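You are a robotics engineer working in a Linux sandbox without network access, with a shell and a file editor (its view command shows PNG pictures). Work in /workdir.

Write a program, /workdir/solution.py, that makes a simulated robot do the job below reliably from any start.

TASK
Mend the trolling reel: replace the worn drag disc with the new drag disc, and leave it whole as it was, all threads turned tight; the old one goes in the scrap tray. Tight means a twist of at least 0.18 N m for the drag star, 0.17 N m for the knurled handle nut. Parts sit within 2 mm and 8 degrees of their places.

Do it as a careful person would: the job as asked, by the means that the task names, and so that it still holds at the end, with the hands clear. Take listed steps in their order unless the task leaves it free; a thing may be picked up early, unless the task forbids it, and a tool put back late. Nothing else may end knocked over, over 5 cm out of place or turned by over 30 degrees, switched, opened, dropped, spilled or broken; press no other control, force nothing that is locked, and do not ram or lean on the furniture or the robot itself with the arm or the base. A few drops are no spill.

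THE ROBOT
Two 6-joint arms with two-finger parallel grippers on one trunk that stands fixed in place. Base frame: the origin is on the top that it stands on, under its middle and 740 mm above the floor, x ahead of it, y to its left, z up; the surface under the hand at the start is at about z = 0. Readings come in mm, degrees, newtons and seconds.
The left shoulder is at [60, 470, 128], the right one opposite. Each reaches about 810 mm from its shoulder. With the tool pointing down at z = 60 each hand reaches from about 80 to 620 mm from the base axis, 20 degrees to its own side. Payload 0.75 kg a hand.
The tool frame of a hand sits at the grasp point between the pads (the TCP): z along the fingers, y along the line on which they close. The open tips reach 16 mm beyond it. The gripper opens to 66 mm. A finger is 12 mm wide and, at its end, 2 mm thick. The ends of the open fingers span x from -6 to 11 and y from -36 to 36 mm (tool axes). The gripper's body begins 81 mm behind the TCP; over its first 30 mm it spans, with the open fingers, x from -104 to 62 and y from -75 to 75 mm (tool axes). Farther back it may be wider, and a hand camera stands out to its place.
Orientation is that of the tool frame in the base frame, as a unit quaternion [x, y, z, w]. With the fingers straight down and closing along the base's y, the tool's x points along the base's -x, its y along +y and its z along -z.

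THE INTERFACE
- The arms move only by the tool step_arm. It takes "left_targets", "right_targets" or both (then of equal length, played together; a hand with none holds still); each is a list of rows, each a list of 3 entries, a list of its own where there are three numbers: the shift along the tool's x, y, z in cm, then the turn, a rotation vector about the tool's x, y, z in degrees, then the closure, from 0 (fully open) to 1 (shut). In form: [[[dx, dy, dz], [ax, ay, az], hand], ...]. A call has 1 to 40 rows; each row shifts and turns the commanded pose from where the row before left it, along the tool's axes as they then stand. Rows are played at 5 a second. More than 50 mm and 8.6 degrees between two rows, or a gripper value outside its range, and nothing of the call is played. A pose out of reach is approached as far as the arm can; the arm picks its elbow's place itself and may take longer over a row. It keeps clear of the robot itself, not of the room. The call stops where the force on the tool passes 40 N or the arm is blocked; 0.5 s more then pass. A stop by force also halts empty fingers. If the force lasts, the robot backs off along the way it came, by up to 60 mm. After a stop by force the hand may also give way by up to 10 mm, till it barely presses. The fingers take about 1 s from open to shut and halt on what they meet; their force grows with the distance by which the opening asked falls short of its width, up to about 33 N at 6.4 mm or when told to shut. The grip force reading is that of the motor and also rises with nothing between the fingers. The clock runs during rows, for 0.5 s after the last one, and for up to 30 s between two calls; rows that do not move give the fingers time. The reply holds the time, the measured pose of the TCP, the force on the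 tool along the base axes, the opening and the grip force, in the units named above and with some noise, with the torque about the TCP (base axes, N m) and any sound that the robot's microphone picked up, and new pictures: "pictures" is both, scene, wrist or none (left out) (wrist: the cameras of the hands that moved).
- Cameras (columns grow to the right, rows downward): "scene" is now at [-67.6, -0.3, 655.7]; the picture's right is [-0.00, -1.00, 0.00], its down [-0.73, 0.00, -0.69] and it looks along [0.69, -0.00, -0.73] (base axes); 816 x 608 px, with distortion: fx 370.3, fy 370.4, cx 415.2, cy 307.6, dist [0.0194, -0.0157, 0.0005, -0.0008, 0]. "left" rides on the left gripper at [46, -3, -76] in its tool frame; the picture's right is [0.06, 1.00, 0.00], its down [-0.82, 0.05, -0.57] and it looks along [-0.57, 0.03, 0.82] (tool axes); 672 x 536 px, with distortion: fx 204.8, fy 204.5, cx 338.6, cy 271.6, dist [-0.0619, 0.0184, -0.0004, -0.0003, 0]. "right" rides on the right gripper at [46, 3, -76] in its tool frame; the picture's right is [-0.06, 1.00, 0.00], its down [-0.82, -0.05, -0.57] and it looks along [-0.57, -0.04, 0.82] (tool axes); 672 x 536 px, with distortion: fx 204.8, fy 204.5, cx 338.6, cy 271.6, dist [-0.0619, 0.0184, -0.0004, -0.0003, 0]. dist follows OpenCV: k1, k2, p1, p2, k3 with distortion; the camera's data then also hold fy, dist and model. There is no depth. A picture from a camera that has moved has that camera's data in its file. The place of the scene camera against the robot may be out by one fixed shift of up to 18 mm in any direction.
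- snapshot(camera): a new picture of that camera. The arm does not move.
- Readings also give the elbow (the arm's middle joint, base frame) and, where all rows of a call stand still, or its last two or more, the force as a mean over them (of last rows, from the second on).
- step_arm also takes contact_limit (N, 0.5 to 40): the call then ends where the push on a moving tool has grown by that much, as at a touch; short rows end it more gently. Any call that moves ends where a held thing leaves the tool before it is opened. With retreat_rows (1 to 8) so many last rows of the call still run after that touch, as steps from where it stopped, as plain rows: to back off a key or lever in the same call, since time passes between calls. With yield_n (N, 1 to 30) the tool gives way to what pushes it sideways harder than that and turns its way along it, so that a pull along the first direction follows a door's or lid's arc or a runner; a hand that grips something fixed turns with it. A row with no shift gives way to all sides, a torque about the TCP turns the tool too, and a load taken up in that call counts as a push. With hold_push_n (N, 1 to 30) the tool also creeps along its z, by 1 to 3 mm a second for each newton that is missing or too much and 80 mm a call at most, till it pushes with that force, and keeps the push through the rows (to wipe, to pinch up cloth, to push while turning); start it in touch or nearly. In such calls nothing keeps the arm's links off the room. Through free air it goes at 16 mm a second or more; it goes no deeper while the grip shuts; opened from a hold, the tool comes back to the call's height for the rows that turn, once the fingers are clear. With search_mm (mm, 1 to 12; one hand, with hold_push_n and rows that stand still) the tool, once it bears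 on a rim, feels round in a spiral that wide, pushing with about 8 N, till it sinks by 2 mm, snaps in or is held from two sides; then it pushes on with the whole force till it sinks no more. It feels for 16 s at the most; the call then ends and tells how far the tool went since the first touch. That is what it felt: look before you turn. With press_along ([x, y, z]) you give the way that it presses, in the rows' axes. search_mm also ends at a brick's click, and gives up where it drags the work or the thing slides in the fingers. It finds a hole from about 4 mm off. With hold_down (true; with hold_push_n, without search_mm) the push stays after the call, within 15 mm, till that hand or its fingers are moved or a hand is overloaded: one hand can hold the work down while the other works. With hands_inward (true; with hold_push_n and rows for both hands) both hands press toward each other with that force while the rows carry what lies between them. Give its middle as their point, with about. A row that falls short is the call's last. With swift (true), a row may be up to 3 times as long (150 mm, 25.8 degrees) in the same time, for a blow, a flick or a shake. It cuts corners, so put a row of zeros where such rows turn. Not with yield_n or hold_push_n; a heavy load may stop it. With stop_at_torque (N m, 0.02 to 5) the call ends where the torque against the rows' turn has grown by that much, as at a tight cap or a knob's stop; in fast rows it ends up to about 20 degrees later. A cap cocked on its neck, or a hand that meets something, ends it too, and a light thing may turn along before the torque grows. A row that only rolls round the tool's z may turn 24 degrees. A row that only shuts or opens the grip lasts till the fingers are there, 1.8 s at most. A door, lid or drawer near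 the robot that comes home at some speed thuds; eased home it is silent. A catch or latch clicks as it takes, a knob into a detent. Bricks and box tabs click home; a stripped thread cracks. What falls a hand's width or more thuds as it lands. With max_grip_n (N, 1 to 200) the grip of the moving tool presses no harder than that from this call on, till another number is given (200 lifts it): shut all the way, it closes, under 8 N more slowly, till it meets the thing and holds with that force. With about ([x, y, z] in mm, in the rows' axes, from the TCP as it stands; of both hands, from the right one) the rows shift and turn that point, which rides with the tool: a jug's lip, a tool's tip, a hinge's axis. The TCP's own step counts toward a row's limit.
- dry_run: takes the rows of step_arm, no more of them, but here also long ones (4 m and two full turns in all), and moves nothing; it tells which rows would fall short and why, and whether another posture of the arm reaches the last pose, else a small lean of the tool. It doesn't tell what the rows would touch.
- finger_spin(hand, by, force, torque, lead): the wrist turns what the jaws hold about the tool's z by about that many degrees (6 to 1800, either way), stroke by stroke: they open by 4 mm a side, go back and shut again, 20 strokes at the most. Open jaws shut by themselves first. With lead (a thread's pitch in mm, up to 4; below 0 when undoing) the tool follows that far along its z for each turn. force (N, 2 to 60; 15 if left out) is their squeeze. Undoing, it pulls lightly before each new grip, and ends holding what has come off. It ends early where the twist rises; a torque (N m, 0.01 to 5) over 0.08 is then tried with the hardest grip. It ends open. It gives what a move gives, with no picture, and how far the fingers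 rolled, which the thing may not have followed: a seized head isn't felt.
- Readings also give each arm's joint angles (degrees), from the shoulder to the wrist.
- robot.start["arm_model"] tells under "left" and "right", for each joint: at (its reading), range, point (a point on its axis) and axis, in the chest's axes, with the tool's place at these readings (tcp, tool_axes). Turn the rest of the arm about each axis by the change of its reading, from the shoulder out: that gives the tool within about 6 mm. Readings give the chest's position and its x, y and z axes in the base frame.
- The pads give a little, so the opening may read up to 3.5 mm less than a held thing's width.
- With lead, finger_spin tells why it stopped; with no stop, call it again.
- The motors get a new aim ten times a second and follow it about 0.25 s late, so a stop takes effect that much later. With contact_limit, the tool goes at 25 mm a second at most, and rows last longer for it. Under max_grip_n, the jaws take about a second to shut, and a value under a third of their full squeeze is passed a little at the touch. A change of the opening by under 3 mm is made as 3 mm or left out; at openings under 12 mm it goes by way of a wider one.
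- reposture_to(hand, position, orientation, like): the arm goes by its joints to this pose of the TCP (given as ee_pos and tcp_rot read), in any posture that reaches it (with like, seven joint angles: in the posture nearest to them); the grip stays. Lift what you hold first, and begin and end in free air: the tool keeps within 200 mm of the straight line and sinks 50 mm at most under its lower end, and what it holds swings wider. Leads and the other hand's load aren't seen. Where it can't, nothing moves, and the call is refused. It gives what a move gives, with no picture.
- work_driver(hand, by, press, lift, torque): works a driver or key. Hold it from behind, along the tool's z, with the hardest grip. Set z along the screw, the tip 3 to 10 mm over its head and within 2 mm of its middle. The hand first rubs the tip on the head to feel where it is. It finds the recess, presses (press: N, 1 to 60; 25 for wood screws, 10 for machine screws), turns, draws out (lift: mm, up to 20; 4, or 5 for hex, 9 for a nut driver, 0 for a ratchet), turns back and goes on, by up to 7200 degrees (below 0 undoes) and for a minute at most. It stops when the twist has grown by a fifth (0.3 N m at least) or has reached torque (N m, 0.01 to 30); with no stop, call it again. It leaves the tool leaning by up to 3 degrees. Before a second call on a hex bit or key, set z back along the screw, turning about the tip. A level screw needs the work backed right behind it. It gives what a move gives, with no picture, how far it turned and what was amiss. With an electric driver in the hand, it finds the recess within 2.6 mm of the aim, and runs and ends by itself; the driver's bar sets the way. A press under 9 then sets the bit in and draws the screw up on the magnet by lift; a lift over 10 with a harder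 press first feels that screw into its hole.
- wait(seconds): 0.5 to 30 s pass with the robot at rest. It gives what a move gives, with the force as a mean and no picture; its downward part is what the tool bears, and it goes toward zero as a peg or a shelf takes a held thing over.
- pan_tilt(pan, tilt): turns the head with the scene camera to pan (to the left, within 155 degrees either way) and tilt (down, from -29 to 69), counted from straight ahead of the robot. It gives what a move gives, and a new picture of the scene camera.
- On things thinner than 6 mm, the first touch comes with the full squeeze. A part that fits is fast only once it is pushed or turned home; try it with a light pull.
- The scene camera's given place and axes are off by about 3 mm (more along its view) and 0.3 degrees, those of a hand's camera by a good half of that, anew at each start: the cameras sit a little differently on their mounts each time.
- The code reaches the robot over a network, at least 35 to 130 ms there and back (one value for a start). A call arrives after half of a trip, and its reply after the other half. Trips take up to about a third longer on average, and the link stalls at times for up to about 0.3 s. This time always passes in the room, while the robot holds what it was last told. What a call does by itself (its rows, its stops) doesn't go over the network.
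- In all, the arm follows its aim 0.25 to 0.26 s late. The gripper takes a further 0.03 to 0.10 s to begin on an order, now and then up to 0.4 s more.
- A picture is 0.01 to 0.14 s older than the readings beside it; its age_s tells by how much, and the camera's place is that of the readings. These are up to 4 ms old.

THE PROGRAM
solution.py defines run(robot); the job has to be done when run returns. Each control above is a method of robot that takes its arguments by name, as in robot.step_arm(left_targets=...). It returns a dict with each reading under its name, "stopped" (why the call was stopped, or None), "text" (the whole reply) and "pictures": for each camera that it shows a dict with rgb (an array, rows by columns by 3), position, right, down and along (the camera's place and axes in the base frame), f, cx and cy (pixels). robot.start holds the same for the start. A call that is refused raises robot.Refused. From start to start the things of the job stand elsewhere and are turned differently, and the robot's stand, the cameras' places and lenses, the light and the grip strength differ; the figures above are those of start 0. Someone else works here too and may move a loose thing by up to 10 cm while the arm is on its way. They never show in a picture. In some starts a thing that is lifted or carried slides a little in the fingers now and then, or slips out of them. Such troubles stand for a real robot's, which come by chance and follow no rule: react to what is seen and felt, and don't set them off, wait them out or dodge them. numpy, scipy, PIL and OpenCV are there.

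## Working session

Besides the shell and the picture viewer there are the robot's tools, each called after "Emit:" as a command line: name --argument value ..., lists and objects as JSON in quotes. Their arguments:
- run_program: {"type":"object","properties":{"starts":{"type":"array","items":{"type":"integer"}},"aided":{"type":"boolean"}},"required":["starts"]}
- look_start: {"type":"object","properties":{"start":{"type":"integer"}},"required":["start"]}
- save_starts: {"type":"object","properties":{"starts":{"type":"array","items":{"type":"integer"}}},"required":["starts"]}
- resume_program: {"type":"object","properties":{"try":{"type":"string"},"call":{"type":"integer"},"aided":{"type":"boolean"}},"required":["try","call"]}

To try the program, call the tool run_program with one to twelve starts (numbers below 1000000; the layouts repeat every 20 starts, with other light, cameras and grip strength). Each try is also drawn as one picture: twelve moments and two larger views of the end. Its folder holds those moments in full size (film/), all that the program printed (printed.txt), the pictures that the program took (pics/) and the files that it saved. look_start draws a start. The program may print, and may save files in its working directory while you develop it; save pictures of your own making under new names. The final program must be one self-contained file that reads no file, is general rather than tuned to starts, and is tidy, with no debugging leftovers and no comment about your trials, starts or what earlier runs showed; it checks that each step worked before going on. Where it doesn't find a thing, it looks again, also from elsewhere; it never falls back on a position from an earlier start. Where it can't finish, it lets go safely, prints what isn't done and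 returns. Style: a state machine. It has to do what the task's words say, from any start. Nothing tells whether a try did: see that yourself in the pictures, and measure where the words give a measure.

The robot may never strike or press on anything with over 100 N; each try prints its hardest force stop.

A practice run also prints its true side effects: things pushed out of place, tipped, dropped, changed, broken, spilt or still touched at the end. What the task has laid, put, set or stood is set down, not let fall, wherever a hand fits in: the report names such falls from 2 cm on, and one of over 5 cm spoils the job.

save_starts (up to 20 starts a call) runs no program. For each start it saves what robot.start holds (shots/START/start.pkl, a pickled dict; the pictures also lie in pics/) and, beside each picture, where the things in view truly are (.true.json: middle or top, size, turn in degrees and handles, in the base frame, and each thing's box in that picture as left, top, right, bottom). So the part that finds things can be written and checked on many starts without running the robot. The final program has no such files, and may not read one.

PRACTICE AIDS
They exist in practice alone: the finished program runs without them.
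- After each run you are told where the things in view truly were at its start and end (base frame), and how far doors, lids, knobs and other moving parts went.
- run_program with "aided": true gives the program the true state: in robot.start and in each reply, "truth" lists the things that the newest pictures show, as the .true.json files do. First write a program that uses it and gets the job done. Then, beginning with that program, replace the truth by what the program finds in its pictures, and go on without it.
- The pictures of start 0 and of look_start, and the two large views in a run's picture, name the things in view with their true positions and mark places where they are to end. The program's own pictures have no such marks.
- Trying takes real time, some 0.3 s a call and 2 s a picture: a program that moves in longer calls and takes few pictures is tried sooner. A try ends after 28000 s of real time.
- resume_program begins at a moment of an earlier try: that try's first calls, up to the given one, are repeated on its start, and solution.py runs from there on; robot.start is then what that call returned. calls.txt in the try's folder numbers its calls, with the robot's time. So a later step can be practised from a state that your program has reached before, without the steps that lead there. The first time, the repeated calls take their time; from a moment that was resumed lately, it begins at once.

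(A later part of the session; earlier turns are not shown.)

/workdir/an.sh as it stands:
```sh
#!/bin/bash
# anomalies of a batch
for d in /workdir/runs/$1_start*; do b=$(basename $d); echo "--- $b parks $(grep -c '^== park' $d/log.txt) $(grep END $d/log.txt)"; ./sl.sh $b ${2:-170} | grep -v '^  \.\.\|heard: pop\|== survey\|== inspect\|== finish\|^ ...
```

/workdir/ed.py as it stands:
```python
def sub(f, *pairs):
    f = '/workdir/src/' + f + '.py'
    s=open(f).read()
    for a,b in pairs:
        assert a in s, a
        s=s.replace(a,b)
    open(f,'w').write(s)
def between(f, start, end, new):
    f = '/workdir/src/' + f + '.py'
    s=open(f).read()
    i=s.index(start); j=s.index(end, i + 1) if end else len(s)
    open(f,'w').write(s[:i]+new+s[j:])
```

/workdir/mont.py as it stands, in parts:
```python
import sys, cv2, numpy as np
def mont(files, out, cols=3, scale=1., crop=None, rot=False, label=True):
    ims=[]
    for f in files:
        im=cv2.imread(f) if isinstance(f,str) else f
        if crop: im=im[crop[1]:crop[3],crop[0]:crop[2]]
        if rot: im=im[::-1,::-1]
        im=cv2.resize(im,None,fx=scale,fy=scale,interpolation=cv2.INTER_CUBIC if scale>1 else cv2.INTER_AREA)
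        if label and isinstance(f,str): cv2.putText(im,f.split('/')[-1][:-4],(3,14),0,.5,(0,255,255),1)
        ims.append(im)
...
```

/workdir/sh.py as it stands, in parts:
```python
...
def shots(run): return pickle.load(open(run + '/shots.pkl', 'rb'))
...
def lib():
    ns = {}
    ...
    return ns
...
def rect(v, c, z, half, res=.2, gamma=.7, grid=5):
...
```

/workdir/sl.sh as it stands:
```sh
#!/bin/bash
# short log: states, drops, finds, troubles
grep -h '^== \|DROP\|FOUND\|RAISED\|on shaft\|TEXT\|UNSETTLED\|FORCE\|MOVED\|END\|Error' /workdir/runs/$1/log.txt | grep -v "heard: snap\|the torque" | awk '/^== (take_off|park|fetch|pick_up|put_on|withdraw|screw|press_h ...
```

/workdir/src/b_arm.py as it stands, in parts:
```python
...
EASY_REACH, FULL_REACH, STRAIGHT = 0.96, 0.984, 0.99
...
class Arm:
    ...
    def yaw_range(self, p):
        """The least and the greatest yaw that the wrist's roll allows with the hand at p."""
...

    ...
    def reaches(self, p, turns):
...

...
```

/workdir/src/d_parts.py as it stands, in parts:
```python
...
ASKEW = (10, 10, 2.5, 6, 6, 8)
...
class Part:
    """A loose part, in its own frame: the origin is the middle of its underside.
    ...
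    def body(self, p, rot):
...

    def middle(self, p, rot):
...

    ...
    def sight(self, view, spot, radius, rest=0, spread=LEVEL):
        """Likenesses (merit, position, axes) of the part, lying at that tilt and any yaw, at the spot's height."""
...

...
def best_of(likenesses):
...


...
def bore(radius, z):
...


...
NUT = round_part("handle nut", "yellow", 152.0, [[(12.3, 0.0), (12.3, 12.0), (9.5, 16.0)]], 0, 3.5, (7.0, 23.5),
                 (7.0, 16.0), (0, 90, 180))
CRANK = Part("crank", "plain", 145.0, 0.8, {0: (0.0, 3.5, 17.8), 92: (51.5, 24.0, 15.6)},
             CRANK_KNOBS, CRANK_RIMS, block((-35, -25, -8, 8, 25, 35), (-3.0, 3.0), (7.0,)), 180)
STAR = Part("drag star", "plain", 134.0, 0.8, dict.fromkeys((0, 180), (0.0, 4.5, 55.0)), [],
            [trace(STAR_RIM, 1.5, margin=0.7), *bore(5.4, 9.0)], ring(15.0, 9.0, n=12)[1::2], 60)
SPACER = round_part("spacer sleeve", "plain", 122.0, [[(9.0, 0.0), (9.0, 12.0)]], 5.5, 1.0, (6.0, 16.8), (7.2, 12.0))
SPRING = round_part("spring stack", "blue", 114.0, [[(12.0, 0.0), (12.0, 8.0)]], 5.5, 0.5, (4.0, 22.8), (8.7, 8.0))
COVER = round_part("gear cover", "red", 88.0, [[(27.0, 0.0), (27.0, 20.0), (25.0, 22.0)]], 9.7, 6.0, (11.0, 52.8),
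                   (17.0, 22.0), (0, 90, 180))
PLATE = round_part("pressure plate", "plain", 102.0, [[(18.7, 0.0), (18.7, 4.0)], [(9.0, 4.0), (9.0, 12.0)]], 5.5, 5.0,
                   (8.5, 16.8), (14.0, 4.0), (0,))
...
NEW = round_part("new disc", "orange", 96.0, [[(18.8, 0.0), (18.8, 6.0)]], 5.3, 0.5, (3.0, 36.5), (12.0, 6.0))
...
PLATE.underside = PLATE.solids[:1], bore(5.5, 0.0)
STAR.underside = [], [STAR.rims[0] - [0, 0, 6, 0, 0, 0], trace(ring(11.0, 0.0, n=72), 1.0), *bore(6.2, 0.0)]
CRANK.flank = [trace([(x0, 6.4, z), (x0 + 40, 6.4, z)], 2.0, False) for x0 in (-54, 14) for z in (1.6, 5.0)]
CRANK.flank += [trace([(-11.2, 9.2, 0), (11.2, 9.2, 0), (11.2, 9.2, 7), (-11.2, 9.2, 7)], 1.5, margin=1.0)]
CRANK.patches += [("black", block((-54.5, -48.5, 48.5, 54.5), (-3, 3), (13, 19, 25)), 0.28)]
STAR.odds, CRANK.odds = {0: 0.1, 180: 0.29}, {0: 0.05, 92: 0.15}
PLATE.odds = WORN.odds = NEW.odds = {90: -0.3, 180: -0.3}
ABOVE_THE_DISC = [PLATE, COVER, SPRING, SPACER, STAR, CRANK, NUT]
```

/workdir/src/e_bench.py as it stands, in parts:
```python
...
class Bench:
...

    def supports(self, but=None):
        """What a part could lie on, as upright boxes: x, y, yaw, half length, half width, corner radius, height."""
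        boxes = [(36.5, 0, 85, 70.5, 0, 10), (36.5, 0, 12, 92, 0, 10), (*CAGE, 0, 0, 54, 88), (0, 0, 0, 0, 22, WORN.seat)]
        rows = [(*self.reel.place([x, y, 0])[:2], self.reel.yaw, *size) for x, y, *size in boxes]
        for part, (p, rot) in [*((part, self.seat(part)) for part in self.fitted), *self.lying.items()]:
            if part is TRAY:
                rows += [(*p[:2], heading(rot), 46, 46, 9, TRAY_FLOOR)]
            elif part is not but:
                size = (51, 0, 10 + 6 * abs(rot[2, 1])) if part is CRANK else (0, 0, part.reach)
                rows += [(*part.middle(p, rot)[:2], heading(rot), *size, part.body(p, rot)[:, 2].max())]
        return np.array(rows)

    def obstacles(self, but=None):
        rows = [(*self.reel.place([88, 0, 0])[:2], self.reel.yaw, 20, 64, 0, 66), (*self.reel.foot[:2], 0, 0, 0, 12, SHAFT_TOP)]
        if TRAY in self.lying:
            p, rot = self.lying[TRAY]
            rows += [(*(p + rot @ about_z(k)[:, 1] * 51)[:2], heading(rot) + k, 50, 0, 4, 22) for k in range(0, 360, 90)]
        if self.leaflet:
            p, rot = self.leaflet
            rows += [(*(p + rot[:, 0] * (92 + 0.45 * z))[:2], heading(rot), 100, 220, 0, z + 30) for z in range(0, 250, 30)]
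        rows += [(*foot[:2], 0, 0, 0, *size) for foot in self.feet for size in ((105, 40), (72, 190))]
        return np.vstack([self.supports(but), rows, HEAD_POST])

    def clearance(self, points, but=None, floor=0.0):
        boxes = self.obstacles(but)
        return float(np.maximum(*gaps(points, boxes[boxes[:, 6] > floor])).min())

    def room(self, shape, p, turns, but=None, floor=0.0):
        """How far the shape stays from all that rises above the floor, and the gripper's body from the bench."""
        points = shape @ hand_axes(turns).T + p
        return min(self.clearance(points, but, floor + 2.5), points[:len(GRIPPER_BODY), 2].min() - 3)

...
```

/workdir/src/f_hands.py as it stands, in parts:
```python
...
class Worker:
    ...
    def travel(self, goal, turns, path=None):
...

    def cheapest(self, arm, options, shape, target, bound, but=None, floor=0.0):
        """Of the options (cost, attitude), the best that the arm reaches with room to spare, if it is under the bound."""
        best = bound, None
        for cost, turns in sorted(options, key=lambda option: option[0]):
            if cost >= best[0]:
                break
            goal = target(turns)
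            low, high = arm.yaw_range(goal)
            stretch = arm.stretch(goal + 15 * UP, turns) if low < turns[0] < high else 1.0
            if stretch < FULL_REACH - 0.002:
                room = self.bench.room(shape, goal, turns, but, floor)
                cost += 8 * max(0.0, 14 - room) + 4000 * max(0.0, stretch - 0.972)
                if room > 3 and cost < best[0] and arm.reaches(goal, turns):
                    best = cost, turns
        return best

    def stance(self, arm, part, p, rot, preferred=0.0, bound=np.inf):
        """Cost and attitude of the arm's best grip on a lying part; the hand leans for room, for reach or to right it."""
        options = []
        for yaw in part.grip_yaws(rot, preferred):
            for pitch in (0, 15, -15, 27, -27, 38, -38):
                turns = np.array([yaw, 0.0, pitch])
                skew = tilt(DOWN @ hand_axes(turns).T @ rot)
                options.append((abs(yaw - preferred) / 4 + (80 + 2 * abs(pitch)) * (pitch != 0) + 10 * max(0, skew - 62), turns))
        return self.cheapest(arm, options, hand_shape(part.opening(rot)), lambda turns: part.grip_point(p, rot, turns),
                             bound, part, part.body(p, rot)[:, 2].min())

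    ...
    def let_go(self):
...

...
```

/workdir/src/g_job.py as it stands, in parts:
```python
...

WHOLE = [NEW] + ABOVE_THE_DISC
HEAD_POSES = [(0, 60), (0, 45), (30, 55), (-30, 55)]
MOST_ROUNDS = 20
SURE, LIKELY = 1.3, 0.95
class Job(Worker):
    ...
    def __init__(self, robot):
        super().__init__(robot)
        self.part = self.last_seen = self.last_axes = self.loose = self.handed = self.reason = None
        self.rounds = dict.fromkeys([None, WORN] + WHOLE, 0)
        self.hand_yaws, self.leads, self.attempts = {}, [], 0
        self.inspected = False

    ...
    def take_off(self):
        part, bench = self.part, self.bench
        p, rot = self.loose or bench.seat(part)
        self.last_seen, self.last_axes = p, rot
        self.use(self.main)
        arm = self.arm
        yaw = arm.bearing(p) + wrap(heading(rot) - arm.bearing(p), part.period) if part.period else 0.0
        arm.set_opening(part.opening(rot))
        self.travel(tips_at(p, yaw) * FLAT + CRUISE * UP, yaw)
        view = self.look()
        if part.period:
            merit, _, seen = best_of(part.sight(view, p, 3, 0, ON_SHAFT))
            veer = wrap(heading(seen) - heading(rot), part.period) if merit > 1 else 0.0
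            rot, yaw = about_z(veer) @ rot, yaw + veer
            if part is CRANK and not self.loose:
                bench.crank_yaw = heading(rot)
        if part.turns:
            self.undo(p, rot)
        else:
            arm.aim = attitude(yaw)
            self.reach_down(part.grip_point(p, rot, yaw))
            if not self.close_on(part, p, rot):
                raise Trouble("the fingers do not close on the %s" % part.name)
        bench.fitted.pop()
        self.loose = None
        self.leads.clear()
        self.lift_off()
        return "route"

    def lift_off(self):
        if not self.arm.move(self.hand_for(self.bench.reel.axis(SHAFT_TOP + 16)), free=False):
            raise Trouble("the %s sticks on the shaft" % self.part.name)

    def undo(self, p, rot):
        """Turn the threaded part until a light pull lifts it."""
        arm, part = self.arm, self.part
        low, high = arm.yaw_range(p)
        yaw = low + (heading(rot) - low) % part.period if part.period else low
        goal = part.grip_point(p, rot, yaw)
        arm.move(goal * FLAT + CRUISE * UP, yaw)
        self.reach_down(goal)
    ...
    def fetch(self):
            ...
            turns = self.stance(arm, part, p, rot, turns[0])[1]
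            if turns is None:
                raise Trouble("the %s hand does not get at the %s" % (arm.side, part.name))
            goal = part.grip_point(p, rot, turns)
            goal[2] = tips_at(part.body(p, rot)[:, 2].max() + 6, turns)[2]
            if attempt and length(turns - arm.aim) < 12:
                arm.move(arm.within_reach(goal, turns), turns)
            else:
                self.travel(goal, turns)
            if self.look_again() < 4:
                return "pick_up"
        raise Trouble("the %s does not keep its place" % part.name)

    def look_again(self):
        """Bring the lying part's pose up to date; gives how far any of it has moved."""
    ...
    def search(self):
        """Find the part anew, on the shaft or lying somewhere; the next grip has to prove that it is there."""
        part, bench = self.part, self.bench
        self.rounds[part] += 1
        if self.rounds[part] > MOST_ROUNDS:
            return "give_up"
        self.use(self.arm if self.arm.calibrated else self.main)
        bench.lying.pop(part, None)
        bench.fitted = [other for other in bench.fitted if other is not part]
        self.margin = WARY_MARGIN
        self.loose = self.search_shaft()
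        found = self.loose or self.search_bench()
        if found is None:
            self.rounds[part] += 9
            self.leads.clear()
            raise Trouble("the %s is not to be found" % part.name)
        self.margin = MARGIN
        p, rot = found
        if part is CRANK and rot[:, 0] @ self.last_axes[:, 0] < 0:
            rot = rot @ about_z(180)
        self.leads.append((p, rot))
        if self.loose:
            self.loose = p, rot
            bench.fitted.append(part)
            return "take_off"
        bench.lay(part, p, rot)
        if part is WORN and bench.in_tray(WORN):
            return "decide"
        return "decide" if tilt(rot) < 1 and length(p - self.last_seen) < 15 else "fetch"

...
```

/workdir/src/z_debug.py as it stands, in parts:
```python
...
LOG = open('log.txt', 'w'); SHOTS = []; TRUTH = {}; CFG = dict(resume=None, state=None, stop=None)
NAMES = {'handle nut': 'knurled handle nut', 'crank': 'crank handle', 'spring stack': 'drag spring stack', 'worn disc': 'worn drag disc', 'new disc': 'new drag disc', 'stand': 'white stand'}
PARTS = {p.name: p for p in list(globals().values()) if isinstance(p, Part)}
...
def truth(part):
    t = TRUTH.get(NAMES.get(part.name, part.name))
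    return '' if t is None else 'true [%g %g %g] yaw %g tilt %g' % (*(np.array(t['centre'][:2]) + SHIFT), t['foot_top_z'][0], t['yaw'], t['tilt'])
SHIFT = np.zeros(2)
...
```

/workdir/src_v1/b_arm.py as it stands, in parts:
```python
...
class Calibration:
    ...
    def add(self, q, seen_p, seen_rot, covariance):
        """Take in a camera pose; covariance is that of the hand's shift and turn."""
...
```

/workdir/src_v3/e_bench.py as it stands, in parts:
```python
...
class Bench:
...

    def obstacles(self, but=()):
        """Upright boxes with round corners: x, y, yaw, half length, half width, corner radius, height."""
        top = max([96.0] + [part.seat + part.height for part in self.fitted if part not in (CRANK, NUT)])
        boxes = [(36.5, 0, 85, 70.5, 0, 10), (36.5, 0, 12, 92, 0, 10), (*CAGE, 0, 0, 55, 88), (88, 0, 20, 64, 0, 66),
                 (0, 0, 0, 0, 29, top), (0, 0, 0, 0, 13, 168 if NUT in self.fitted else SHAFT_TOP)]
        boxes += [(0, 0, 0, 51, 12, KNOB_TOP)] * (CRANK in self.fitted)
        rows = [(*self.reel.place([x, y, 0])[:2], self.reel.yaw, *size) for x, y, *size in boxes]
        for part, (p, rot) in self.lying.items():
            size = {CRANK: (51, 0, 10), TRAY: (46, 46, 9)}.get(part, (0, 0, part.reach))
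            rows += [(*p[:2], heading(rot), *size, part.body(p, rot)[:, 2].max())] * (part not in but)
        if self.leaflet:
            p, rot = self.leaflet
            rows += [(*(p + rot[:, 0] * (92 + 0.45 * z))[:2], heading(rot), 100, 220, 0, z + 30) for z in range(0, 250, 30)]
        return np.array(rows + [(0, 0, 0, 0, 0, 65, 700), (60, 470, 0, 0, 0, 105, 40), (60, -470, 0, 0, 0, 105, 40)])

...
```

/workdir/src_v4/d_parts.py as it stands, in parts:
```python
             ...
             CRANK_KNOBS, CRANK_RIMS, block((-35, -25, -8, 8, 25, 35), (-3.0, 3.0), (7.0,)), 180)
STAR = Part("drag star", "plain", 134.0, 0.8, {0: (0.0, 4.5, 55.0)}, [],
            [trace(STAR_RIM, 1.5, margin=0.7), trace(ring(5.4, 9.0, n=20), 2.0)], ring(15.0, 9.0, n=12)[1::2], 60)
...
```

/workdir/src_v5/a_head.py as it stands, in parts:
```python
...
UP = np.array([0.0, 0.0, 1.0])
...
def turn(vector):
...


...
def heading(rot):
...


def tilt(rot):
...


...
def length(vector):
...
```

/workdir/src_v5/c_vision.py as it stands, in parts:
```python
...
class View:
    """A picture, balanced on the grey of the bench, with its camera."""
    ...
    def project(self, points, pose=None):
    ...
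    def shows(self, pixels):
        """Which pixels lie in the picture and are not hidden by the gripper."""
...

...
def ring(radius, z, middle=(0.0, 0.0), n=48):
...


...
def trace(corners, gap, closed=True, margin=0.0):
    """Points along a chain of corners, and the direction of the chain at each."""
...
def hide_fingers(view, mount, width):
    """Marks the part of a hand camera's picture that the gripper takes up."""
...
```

```bash
cd /workdir && ./an.sh 052 130 70 | grep -v "UNSETTLED\|== search\|has slipped\|held thing left"
```

```text
--- 052_start336 parks 12 END call 1141 t 2476.5
  DROP handle nut at [ 73.5 159.8  80.3]
    on shaft #8 None 0.86 0.63 0.60 0.42 | 0.85 0.50 0.64 0.45 true [249.4 148 152] yaw -90 tilt 0
  FOUND 0.00 [323.8 307.7   0. ] tilt 0 yaw 1 true [320.4 305 0] yaw -12 tilt 0
  DROP drag star at [ 25.7  78.6 138.8]
    on shaft #25 None 0.67 | 0.56 true [249.4 148 136] yaw 70 tilt 0
  FOUND 0.00 [320.4 300.4   9. ] tilt 180 yaw 41 true [319.4 300 -1] yaw -169 tilt 171
  RAISED Trouble('no hand gets at the drag star') p [329.6 306.1  81.5] lean [ 0.4 -0.2] yaw -148.3 w 66.0 f [2.1 0.6 4.1] tw -0.0
    on shaft #28 None 0.24 | 0.37 true [319.4 300 -1] yaw -169 tilt 171
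  FOUND 0.00 [320.2 300.5   0. ] tilt 0 yaw 41 true [319.4 300 -1] yaw -169 tilt 171
  DROP gear cover at [  0.3  23.  172.3]
    TEXT 342 ['heard: thud']
    on shaft #64 None | true [254.4 337 0] yaw -78 tilt 0
  FOUND 0.00 [256.2 337.8   0. ] tilt 0 yaw -0 true [254.4 337 0] yaw -78 tilt 0
  RAISED Trouble('there is no free place for the gear cover') p [321.2 501.6  73.4] lean [-0.5 -0.3] yaw -4.0 w 51.8 f [ 7.6 -0.6 
  RAISED Trouble('something is in the way under the gear cover') p [407.8 537.3  56.4] lean [-0.  -0.3] yaw -4.1 w 51.8 f [-0.4  1
  RAISED Trouble('something is in the way under the gear cover') p [444.2 442.9  56.1] lean [0.2 0.1] yaw -3.9 w 51.8 f [-0.1  0.6
  DROP new disc at [  68.3 -133.7   55.9]
    on shaft #118 None 0.77 | 0.91 true [334.4 -22 46] yaw -120 tilt 1
  FOUND 0.00 [315.3  17.6   0. ] tilt 0 yaw 0 true [314.4 18 0] yaw -116 tilt 0
  DROP spacer sleeve at [  0.5   0.9 152.3]
    on shaft #146 [249.4 148.  122. ] | true [249.4 148 122] yaw -86 tilt 0
  RAISED Trouble('no hand gets at the drag star') p [251.5 145.3 205.7] lean [-0.2 -0.1] yaw -0.1 w 32.8 f [ 0.7 -0.8 -5.5] tw 0.0
    on shaft #150 None 0.77 | 0.82 true [319.4 300 -1] yaw -169 tilt 171
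  FOUND 0.00 [319.7 299.5   9. ] tilt 180 yaw 42 true [319.4 300 -1] yaw -169 tilt 171
  RAISED Trouble('no hand gets at the drag star') p [480.2 402.8 224.1] lean [-0.6 -0.3] yaw -9.3 w 65.8 f [13.3 -2.4  4.2] tw -0.
    on shaft #171 None | true [319.4 300 -1] yaw -169 tilt 171
  FOUND 0.00 [322.5 302.6   3.6] tilt 8 yaw 42 true [319.4 300 -1] yaw -169 tilt 171
  RAISED Trouble('no hand gets at the drag star') p [480.5 403.9 222.4] lean [-0.2 -0.3] yaw -9.1 w 65.8 f [13.2 -2.2  3.4] tw -0.
    on shaft #192 None | true [319.4 300 -1] yaw -169 tilt 171
  FOUND 0.00 [320.  300.2   0. ] tilt 0 yaw 42 true [319.4 300 -1] yaw -169 tilt 171
  RAISED Trouble('no hand gets at the drag star') p [480.6 406.1 223.1] lean [-0.4 -0.4] yaw -8.5 w 65.8 f [12.5 -1.4  3.4] tw -0.
    on shaft #215 None | true [319.4 300 -1] yaw -169 tilt 171
  FOUND 0.00 [319.  300.2   9. ] tilt 180 yaw 42 true [319.4 300 -1] yaw -169 tilt 171
  RAISED Trouble('no hand gets at the drag star') p [479.4 404.  223.1] lean [-0.5 -0.4] yaw -9.3 w 65.8 f [11.2 -3.1  3.7] tw -0.
    on shaft #236 None | true [319.4 300 -1] yaw -169 tilt 171
  FOUND 0.00 [336.1 311.8  22.5] tilt 69 yaw -33 true [319.4 300 -1] yaw -169 tilt 171
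  RAISED Trouble('no hand gets at the drag star') p [479.7 402.5 222.5] lean [-0.3 -0.2] yaw -9.1 w 65.8 f [12.1 -2.   4.4] tw -0.
    on shaft #256 None | true [319.4 300 -1] yaw -169 tilt 171
  FOUND 0.00 [332.5 322.4  22.7] tilt 70 yaw 11 true [319.4 300 -1] yaw -169 tilt 171
  RAISED Trouble('the fingers do not close on the drag star') p [332.4 321.4  29.1] lean [-0.6  0.2] yaw 90.2 w 66.0 f [-1.6  1.6 
    on shaft #281 None 0.25 | 0.30 true [319.4 300 -1] yaw -169 tilt 171
    MOVED crank handle [341.0, 322.0, 15.0] [348.0, 321.0, 15.0]
  FOUND 0.00 [329.5 301.2   5.7] tilt 9 yaw -78 true [324.4 298 0] yaw -168 tilt 175
  RAISED Trouble('the drag star does not take its thread') p [249.2 149.  157.1] lean [-0.1 -0.2] yaw -218.8 w 56.0 f [-4.   5.4 -
== give_up drag star [left] call 1140 t 2471
--- 052_start337 parks 9 END call 794 t 1327.7
  DROP crank at [ 52.8 140.8 105.5]
    TEXT 128 ['heard: thud']
    on shaft #12 None 0.78 | 0.68 true [255.4 104 145] yaw -90 tilt 0
  FOUND 0.00 [187.  241.5   9.4] tilt 92 yaw -89 true [170.4 240 -1] yaw -89 tilt 92
    on shaft #26 None 0.42 | 0.00 true [303.4 275 53] yaw -10 tilt 53
  FOUND 0.00 [304.  278.9   6.8] tilt 86 yaw -10 true [299.4 263 -1] yaw -10 tilt 92
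    on shaft #37 None 0.64 | 0.64 true [376.4 251 51] yaw -9 tilt 22
  FOUND 0.00 [382.1 258.    0. ] tilt 0 yaw 171 true [379.4 257 0] yaw -9 tilt 0
--- 052_start338 parks 9 END call 788 t 1156.0
    on shaft #20 [301.4 107.7 137. ] | true [301.403 107.658 137] yaw 18 tilt 0
  DROP spring stack at [ 88.8 143.7  55.1]
    on shaft #30 None 0.91 | 0.75 true [301.403 107.658 114] yaw -90 tilt 0
  FOUND 0.00 [391.4 254.8   0. ] tilt 0 yaw -1 true [391.403 253.658 0] yaw -90 tilt 0
  DROP pressure plate at [-22.3 145.   60.7]
    on shaft #44 None 0.91 | 0.88 true [301.403 107.658 102] yaw -90 tilt 0
  FOUND 0.00 [280.6 253.7  13.2] tilt 4 yaw 1 true [280.403 252.658 12] yaw -90 tilt 0
  DROP spacer sleeve at [  1.2  -0.4 124.3]
  DROP crank at [  0.6  -0.8 162. ]
    on shaft #105 [301.4 107.7 145. ] 0.24 | 0.29 true [301.403 107.658 145] yaw -90 tilt 0
--- 052_start339 parks 9 END call 935 t 1458.7
  DROP crank at [  8.1  99.3 161.1]
    on shaft #12 None 0.77 | 0.68 true [290.4 63 145] yaw -90 tilt 0
  FOUND 0.00 [331.1 309.7   9.4] tilt 92 yaw 100 true [343.4 310 -1] yaw 99 tilt 92
    on shaft #21 None 0.68 | 0.73 true [281.4 270 57] yaw 100 tilt 20
  FOUND 0.00 [277.7 273.5   0. ] tilt 0 yaw 101 true [275.4 272 0] yaw 101 tilt 0
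  RAISED Trouble('the fingers do not close on the worn disc') p [292.3  64.2 110.4] lean [0.4 0.2] yaw 0.0 w 52.2 f [-2.   2.9  0.
    on shaft #50 [290.4  63.   96. ] | true [290.4 63 96] yaw -108 tilt 0
  DROP spring stack at [-68.6  93.6  97.2]
    TEXT 581 ['heard: thud']
    on shaft #88 None 0.84 | 0.88 true [185.4 201 36] yaw -91 tilt 0
  FOUND 0.00 [221.4 156.5   0. ] tilt 0 yaw -0 true [220.4 155 0] yaw -91 tilt 0
  DROP drag star at [ 23.2  81.5 134.8]
    TEXT 673 ['heard: thud']
    on shaft #104 None 0.71 | 0.88 true [349.4 274 36] yaw 9 tilt 0
  FOUND 0.00 [314.1 153.6  10. ] tilt 0 yaw 38 true [312.4 151 -1] yaw 6 tilt 16
  DROP handle nut at [ 62.8 281.2  35.4]
    on shaft #128 None 0.79 | 1.00 true [351.4 343 34] yaw -9 tilt 1
  FOUND 0.00 [353.5 344.6   0. ] tilt 0 yaw -2 true [350.4 343 0] yaw 1 tilt 0
--- 052_start340 parks 12 END call 837 t 1313.3
  DROP drag star at [ 99. 172.  47.]
    on shaft #19 None 0.65 | 0.75 true [287.4 210 136] yaw 80 tilt 0
  FOUND 0.00 [389.  382.9   0. ] tilt 0 yaw 54 true [387.4 382 -2] yaw 24 tilt 9
  RAISED Trouble('no hand gets at the drag star') p [382.7 396.   81.8] lean [-0.1 -0.3] yaw -54.8 w 65.5 f [ 2.  -0.5  3.5] tw -0
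    on shaft #22 None | true [387.4 382 -2] yaw 24 tilt 9
  FOUND 0.00 [390.3 382.9   0. ] tilt 0 yaw 56 true [387.4 382 -2] yaw 24 tilt 9
  DROP spring stack at [ 21.4 132.1  81.2]
    on shaft #31 None 0.87 | 0.97 true [287.4 210 114] yaw -90 tilt 0
  FOUND 0.00 [310.1 349.7   0. ] tilt 0 yaw 0 true [308.4 349 0] yaw -92 tilt 0
  DROP worn disc at [ 101.1 -268.2  109.3]
    on shaft #59 None 0.86 | 0.84 true [257.4 -23 32] yaw -91 tilt 1
  FOUND 0.00 [388.9 -57.9   4. ] tilt 0 yaw 1 true [387.4 -55 4] yaw -92 tilt 0
  RAISED Trouble('no hand gets at the drag star') p [293.1 210.3 205.6] lean [ 0.3 -0.2] yaw 0.1 w 32.8 f [-0.6  2.5 -5.7] tw 0.09
    on shaft #87 None 0.65 | 0.91 true [387.4 382 -2] yaw 24 tilt 9
  FOUND 0.00 [391.3 382.8   0. ] tilt 0 yaw 56 true [387.4 382 -2] yaw 24 tilt 9
  RAISED Trouble('no hand gets at the drag star') p [381.5 397.2  82. ] lean [ 0.1 -0.2] yaw -54.5 w 65.8 f [ 0.8 -0.7  3.3] tw -0
    on shaft #90 None | true [387.4 382 -2] yaw 24 tilt 9
  FOUND 0.00 [390.6 383.4   0. ] tilt 0 yaw 55 true [387.4 382 -2] yaw 24 tilt 9
  RAISED Trouble('the left hand does not get at the drag star') p [389.2 381.2  83.5] lean [0.2 0.1] yaw -125.1 w 65.8 f [ 1.5 -0.
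    on shaft #94 None 0.54 | 0.63 true [387.4 382 -2] yaw 24 tilt 9
  FOUND 0.00 [392.5 385.7   9. ] tilt 180 yaw 54 true [387.4 382 -2] yaw 24 tilt 9
    on shaft #120 None 0.27 | 0.26 true [280.4 515 41] yaw -32 tilt 100
  FOUND 0.00 [275.1 495.2   0. ] tilt 0 yaw 14 true [272.4 492 0] yaw -76 tilt 180
  RAISED Trouble('the drag star does not take its thread') p [286.7 210.3 156.7] lean [-0.2  0.1] yaw -208.4 w 55.9 f [-5.8  7.6 -
  RAISED Trouble('the drag star does not go down the shaft') p [286.3 213.9 167.5] lean [-0.1 -0.3] yaw 111.2 w 55.9 f [1.2 2.3 7.
    on shaft #130 None 0.62 | 0.77 true [404.4 427 54] yaw -39 tilt 175
  FOUND 0.00 [414.8 432.8   0. ] tilt 0 yaw 50 true [404.4 427 54] yaw -39 tilt 175
  RAISED Trouble('the drag star does not take its thread') p [286.  211.5 156. ] lean [-0.2 -0. ] yaw -208.1 w 55.9 f [-4.6  4.4 -
  RAISED Trouble('the drag star does not take its thread') p [285.9 211.2 151.6] lean [ 0.  -0.3] yaw -207.9 w 55.9 f [-4.   4.5 -
  RAISED Trouble('the drag star does not take its thread') p [285.7 210.7 159.2] lean [-0.1  0.7] yaw -207.5 w 55.9 f [ 2.4 -1.2 -
    on shaft #141 None 0.78 | 0.77 true [406.4 419 59] yaw 43 tilt 179
  FOUND 0.00 [410.3 421.    9. ] tilt 180 yaw 11 true [406.4 419 59] yaw 43 tilt 179
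== give_up drag star [left] call 836 t 1307
--- 052_start341 parks 10 END call 791 t 1368.8
  DROP drag star at [ 63.7 105.3  91.5]
    TEXT 186 ['heard: thud']
    on shaft #19 None 0.64 | 0.74 true [234.4 42 136] yaw 63 tilt 0
  FOUND 0.00 [298.7 146.8   0. ] tilt 0 yaw 32 true [295.4 145 0] yaw 2 tilt 0
  DROP spring stack at [-36.8 150.6  54.2]
    on shaft #33 None 0.88 | 1.00 true [234.4 41 114] yaw -90 tilt 0
  FOUND 0.00 [199.3 192.    0. ] tilt 0 yaw -1 true [197.4 191 0] yaw -90 tilt 0
  DROP worn disc at [  26.5 -104.4  112. ]
    TEXT 355 ['heard: thud']
    on shaft #51 None 0.50 | 0.66 true [234.4 42 96] yaw -90 tilt 0
  FOUND 0.00 [263.2 -65.6   0. ] tilt 0 yaw -1 true [261.4 -65 -1] yaw -146 tilt 5
  DROP new disc at [ -43.8 -134.5   26.7]
    on shaft #66 None 0.84 | 0.96 true [189.4 -91 16] yaw -85 tilt 0
  FOUND 0.00 [190.6 -92.7  16. ] tilt 0 yaw 2 true [189.4 -92 16] yaw -83 tilt 0
  DROP gear cover at [-17.6  55.2 170.1]
    on shaft #93 None | true [27.4 157 0] yaw 10 tilt 180
  FOUND None true [27.4 157 0] yaw 10 tilt 180
  RAISED Trouble('the gear cover is not to be found') p [375.6 590.2  98.8] lean [-0.2  0.6] yaw 20.8 w 66.0 f [5.1 1.  2.6] tw -0
    on shaft #150 None | true [27.4 157 0] yaw 10 tilt 180
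  FOUND None true [27.4 157 0] yaw 10 tilt 180
  RAISED Trouble('the gear cover is not to be found') p [375.7 590.2  98.6] lean [-0.2  0.6] yaw 20.8 w 66.0 f [4.1 0.  2.5] tw -0
== give_up gear cover [left] call 790 t 1365
```

```bash
cd /workdir && cat > an43.py <<'E'
from sh import *
L = lib(); globals().update(L); np.set_printoptions(precision=1, suppress=True)
import sys
ims = []
for run in ['052_start336','052_start340','052_start339','052_start341','049_start312']:
    S = shots('runs/' + run); last = None
    for i, d in enumerate(S):
        t = d['truth'].get('drag star')
        if not t or d['load'] or d['part'] != 'drag star' or t['foot_top_z'][0] > 5: continue
        nut = S[0]['truth']['knurled handle nut']['centre']
        c = np.r_[np.array(t['centre'][:2]) + d['reel'][0][:2] - nut[:2], 0]
        v = View(d); hide_fingers(v, d['mount'], d['width'])
        if length(v.p - c) > 185 or not v.shows(v.project(c[None] + [0,0,9]))[0]: continue
        key = tuple(np.round(v.p / 10)), t['tilt']
        if key == last: continue
        last = key
        m = [best_of(STAR.sight(v, c, 8, r, ASKEW))[0] + STAR.odds[r] for r in (0, 180)]
        print(run[-3:], i, d['tag'], 'tilt', t['tilt'], 'dist %.0f' % length(v.p - c), '%.2f %.2f' % tuple(m), 'WRONG' * int((m[1] > m[0]) != (t['tilt'] > 90)))
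        im = rect(v, c, 9, (35, 35), .35, .8, 0); cv2.putText(im, '%s %d t%d' % (run[-3:], i, t['tilt']), (2, 12), 0, .45, (0,255,255), 1); ims.append(im)
mont(ims[::max(1, len(ims)//32)][:32], 'v/a.png', 8)
E
python an43.py
```

```text
336 27 224 search drag tilt 171 dist 171 1.06 1.24 
336 28 226 search drag tilt 171 dist 171 1.27 1.33 
336 30 230 search drag tilt 171 dist 171 1.28 1.04 WRONG
336 31 232 search drag tilt 171 dist 173 1.23 1.22 WRONG
336 37 244 search drag tilt 171 dist 182 1.35 1.10 WRONG
336 152 786 search drag tilt 171 dist 173 1.29 1.23 WRONG
336 153 788 search drag tilt 171 dist 174 1.27 1.29 
336 173 828 search drag tilt 171 dist 173 1.26 1.09 WRONG
336 174 830 search drag tilt 171 dist 173 1.18 1.15 WRONG
336 194 870 search drag tilt 171 dist 172 1.24 1.18 WRONG
336 195 872 search drag tilt 171 dist 172 1.19 1.19 WRONG
336 217 916 search drag tilt 171 dist 174 1.17 1.10 WRONG
336 218 918 search drag tilt 171 dist 172 1.19 1.18 WRONG
336 259 1000 search drag tilt 171 dist 183 1.27 1.21 WRONG
336 263 1008 search drag tilt 171 dist 175 1.11 1.14 
336 264 1010 search drag tilt 171 dist 172 1.26 1.23 WRONG
336 280 1043 fetch drag tilt 171 dist 185 1.54 1.29 WRONG
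336 281 1045 fetch drag tilt 171 dist 153 1.39 1.20 WRONG
336 284 1066 search drag tilt 175 dist 179 1.23 1.20 WRONG
336 285 1068 search drag tilt 175 dist 184 1.24 1.11 WRONG
336 288 1074 search drag tilt 175 dist 173 1.30 1.23 WRONG
336 289 1076 search drag tilt 175 dist 173 1.35 1.27 WRONG
336 305 1109 fetch drag tilt 175 dist 174 1.21 1.12 WRONG
336 306 1111 fetch drag tilt 175 dist 128 1.29 1.21 WRONG
340 21 190 search drag tilt 9 dist 169 1.30 1.25 
340 22 192 search drag tilt 9 dist 170 1.53 1.24 
340 24 196 search drag tilt 9 dist 168 1.24 1.26 WRONG
340 25 198 search drag tilt 9 dist 169 1.32 1.27 
340 89 551 search drag tilt 9 dist 170 1.25 1.24 
340 90 553 search drag tilt 9 dist 171 1.47 1.23 
340 92 557 search drag tilt 9 dist 169 1.37 1.34 
340 93 559 search drag tilt 9 dist 169 1.44 1.20 
340 94 562 fetch drag tilt 9 dist 167 1.29 1.32 WRONG
340 96 566 search drag tilt 9 dist 168 1.32 1.23 
340 97 568 search drag tilt 9 dist 170 1.45 1.17 
340 102 578 search drag tilt 9 dist 173 1.38 1.30 
340 103 580 search drag tilt 9 dist 173 1.38 1.31 
340 108 590 search drag tilt 9 dist 182 1.32 1.23 
340 117 609 fetch drag tilt 9 dist 163 1.57 1.43 
340 118 611 fetch drag tilt 9 dist 121 1.51 1.17 
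340 122 634 search drag tilt 180 dist 151 1.60 1.57 WRONG
340 123 636 search drag tilt 180 dist 153 1.54 1.59 
340 124 639 fetch drag tilt 180 dist 165 1.59 1.57 WRONG
340 125 641 fetch drag tilt 180 dist 116 1.40 1.45 
339 31 233 park drag tilt 0 dist 126 1.39 1.21 
339 102 658 fetch drag tilt 0 dist 161 1.43 1.31 
339 103 660 fetch drag tilt 0 dist 114 1.41 1.19 
339 109 687 fetch drag tilt 16 dist 125 1.50 1.24 
339 112 713 park drag tilt 0 dist 130 1.61 1.28 
339 113 716 fetch drag tilt 0 dist 159 1.52 1.33 
339 114 718 fetch drag tilt 0 dist 116 1.66 1.35 
341 23 198 fetch drag tilt 0 dist 174 1.32 1.27 
341 24 200 fetch drag tilt 0 dist 113 1.48 1.20 
341 27 221 park drag tilt 0 dist 128 1.47 1.21 
312 21 193 park drag tilt 0 dist 131 1.40 1.21 
312 78 524 fetch drag tilt 0 dist 162 1.29 1.23 
312 79 526 fetch drag tilt 0 dist 114 1.46 1.15 
312 81 530 search drag tilt 0 dist 172 1.26 1.28 WRONG
312 82 532 search drag tilt 0 dist 168 1.45 1.25 
312 83 535 fetch drag tilt 0 dist 165 1.40 1.23 
312 84 537 fetch drag tilt 0 dist 117 1.49 1.31 
```

View /workdir/v/a.png

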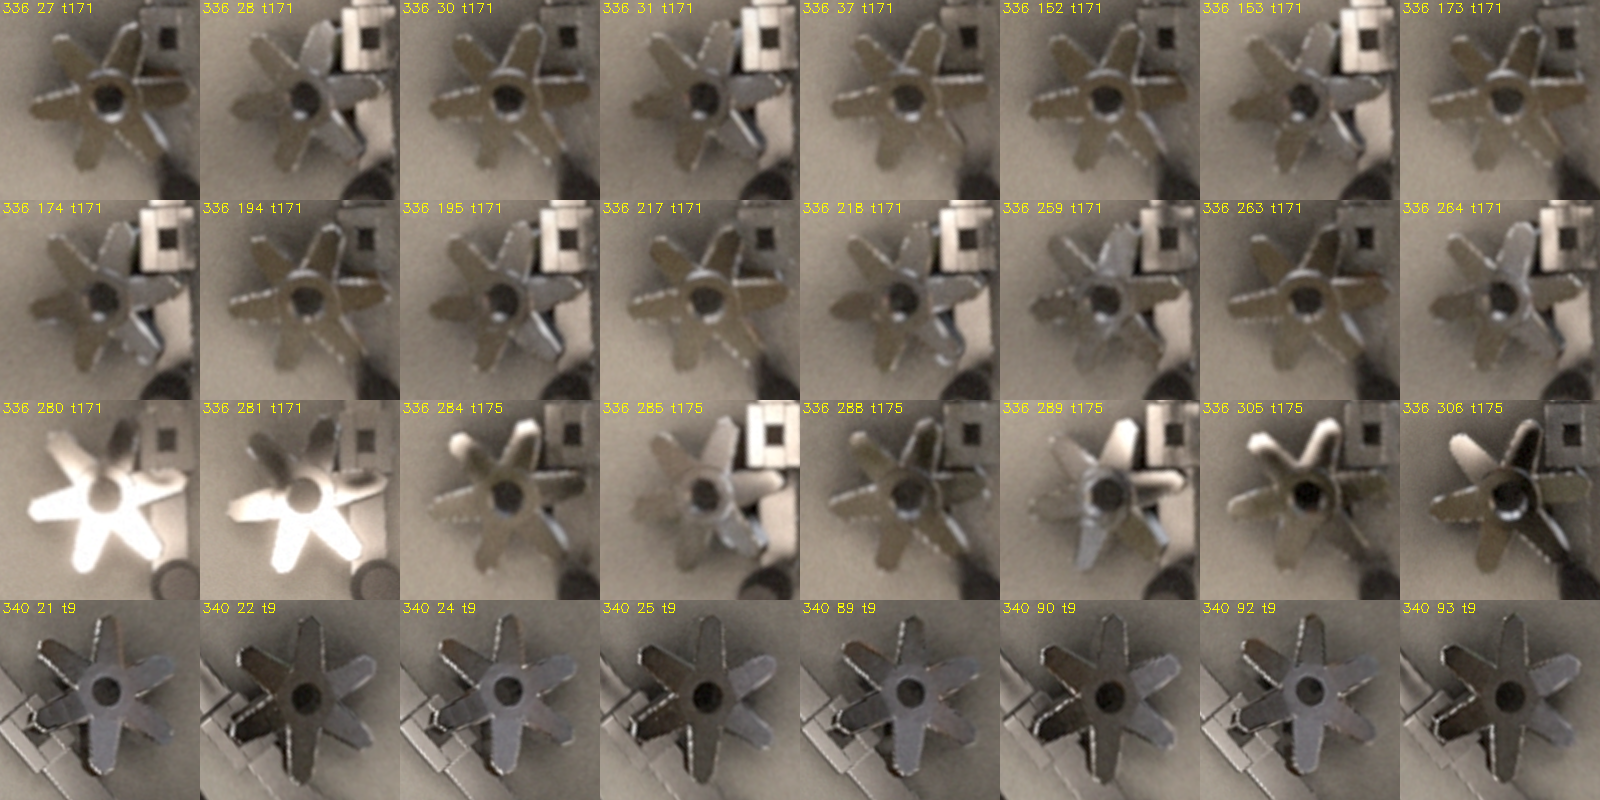

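```bash
cd /workdir && cat > e21.py <<'E'
from ed import *
sub('d_parts',
("STAR.underside = [], [STAR.rims[0] - [0, 0, 6, 0, 0, 0], trace(ring(11.0, 0.0, n=72), 1.0), *bore(6.2, 0.0)]\n", ""),
("STAR.odds, CRANK.odds = {0: 0.1, 180: 0.29}, {0: 0.05, 92: 0.15}", "STAR.odds, CRANK.odds = {0: 0.1}, {0: 0.05, 92: 0.15}"),
("STAR = Part(\"drag star\", \"plain\", 134.0, 0.8, dict.fromkeys((0, 180), (0.0, 4.5, 55.0)), [],", "STAR = Part(\"drag star\", \"plain\", 134.0, 0.8, {0: (0.0, 4.5, 55.0)}, [],"),
("ABOVE_THE_DISC = [PLATE, COVER, SPRING, SPACER, STAR, CRANK, NUT]\n", "ABOVE_THE_DISC = [PLATE, COVER, SPRING, SPACER, STAR, CRANK, NUT]\nWHOLE = [NEW] + ABOVE_THE_DISC\n\n\n"))
sub('e_bench',
("def supports(self, but=None):", "def supports(self, but=()):"),
("def obstacles(self, but=None):", "def obstacles(self, but=()):"),
("def clearance(self, points, but=None, floor=0.0):", "def clearance(self, points, but=(), floor=0.0):"),
("def room(self, shape, p, turns, but=None, floor=0.0):", "def room(self, shape, p, turns, but=(), floor=0.0):"),
("""            elif part is not but:
                size = (51, 0, 10 + 6 * abs(rot[2, 1])) if part is CRANK else (0, 0, part.reach)
                rows += [(*part.middle(p, rot)[:2], heading(rot), *size, part.body(p, rot)[:, 2].max())]
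""", """            elif part not in but:
                size = (51, 0, 10 + 6 * abs(rot[2, 1])) if part is CRANK else (0, 0, part.reach)
                top = part.body(p, rot)[:, 2].max()
                if part is CRANK and tilt(rot) < 5 and part in self.lying:
                    rows += [(*(p + rot[:, 0] * x)[:2], 0, 0, 0, 10, top) for x in (-51.5, 51.5)]
                    top = p[2] + 7
                rows += [(*part.middle(p, rot)[:2], heading(rot), *size, top)]
"""))
between('f_hands', "    def cheapest(self", "    def stance(self", '''    def cheapest(self, arm, options, shape, target, bound, part=None, floor=0.0):
        """Of the options (cost, attitude), the best that the arm reaches with room to spare, if it is under the bound.

        As a last resort, a hand that goes for a part may nudge the small parts around that one.
        """
        best, small = (bound, None), [other for other in self.bench.lying if part and other in WHOLE]
        for cost, turns in sorted(options, key=lambda option: option[0]):
            if cost >= best[0]:
                break
            goal = target(turns)
            low, high = arm.yaw_range(goal)
            stretch = arm.stretch(goal + 15 * UP, turns) if low < turns[0] < high else 1.0
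            if stretch < FULL_REACH - 0.002:
                room = self.bench.room(shape, goal, turns, [part], floor)
                cost += 8 * max(0.0, 14 - room) + 400 * (room <= 3) + 4000 * max(0.0, stretch - 0.972)
                if cost < best[0] and (room > 3 or self.bench.room(shape, goal, turns, [part, *small], floor) > 3):
                    best = (cost, turns) if arm.reaches(goal, turns) else best
        return best

''')
sub('g_job',
("WHOLE = [NEW] + ABOVE_THE_DISC\n", ""),
("MOST_ROUNDS = 20", "MOST_ROUNDS = 36"),
("self.rounds[part] += 9\n", "self.rounds[part] += MOST_ROUNDS // 2\n"),
("        self.hand_yaws, self.leads, self.attempts = {}, [], 0\n", "        self.hand_yaws, self.leads, self.fallen, self.attempts = {}, [], set(), 0\n"),
("""                    self.lift_off()
                    return "park" if self.attempts % 3 == 2 else "route"
                self.let_go()
        return "search"
""", """                    self.lift_off()
                    return self.try_otherwise()
                self.let_go()
            else:
                self.fallen.add(self.part)
        return "search"

    def try_otherwise(self):
        \"\"\"A part that does not go on is gripped anew. The star looks alike from both sides: if it has fallen, it is turned over.\"\"\"
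        if self.part is STAR and STAR in self.fallen and self.attempts % 3 == 0:
            offset, axes = self.arm.hold
            self.arm.hold = offset + axes[:, 2] * STAR.height, axes @ turn([180, 0, 0])
        return "park" if self.attempts % 3 == 2 else "route"
"""),
("""            else:
                self.travel(goal, turns)
            if self.look_again() < 4:
""", """            else:
                self.travel(goal + 25 * UP * bool(self.leads), turns)
            if self.look_again() < 4:
"""))
E
python e21.py; echo "Job.fallen = set()" >> src/z_debug.py; grep -n "^== .*star" runs/052_start340/log.txt | head -40 | cut -c1-70 | paste - - ; grep -n "^== .*star" runs/052_start336/log.txt | head -14 | cut -c1-70 | paste - -
```

```text
46:== take_off drag star [left] call 130 t 200	60:== park drag star [left] call 181 t 274
64:== recover drag star [left] call 184 t 281	65:== search drag star [left] call 185 t 282
75:== fetch drag star [left] call 192 t 302	77:== recover drag star [left] call 192 t 302
78:== search drag star [left] call 192 t 302	266:== fetch drag star [left] call 546 t 782
268:== recover drag star [left] call 546 t 782	269:== search drag star [left] call 546 t 782
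279:== fetch drag star [left] call 553 t 798	281:== recover drag star [left] call 553 t 798
282:== search drag star [left] call 553 t 798	292:== fetch drag star [left] call 559 t 814
296:== recover drag star [left] call 562 t 818	297:== search drag star [left] call 562 t 818
340:== fetch drag star [left] call 606 t 964	343:== pick_up drag star [left] call 611 t 971
348:== park drag star [left] call 623 t 984	352:== search drag star [left] call 630 t 995
358:== fetch drag star [left] call 636 t 1008	361:== pick_up drag star [left] call 641 t 1014
366:== put_on drag star [left] call 653 t 1027	370:== screw drag star [left] call 671 t 1050
374:== recover drag star [left] call 673 t 1054	376:== put_on drag star [left] call 676 t 1058
381:== recover drag star [left] call 687 t 1077	383:== park drag star [left] call 690 t 1081
389:== search drag star [left] call 701 t 1096	395:== fetch drag star [left] call 707 t 1109
398:== pick_up drag star [left] call 712 t 1117	403:== put_on drag star [left] call 724 t 1130
407:== screw drag star [left] call 742 t 1154	411:== recover drag star [left] call 744 t 1162
413:== put_on drag star [left] call 747 t 1166	417:== screw drag star [left] call 766 t 1195
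421:== recover drag star [left] call 768 t 1202	423:== put_on drag star [left] call 771 t 1206
427:== screw drag star [left] call 784 t 1228	431:== recover drag star [left] call 786 t 1236
69:== take_off drag star [left] call 168 t 254	87:== park drag star [left] call 215 t 326
91:== recover drag star [left] call 218 t 332	92:== search drag star [left] call 219 t 333
102:== fetch drag star [left] call 226 t 363	104:== recover drag star [left] call 226 t 363
105:== search drag star [left] call 226 t 363	450:== fetch drag star [left] call 781 t 1324
452:== recover drag star [left] call 781 t 1324	453:== search drag star [left] call 781 t 1324
489:== fetch drag star [left] call 824 t 1456	491:== recover drag star [left] call 824 t 1456
492:== search drag star [left] call 824 t 1456	528:== fetch drag star [left] call 866 t 1598
```

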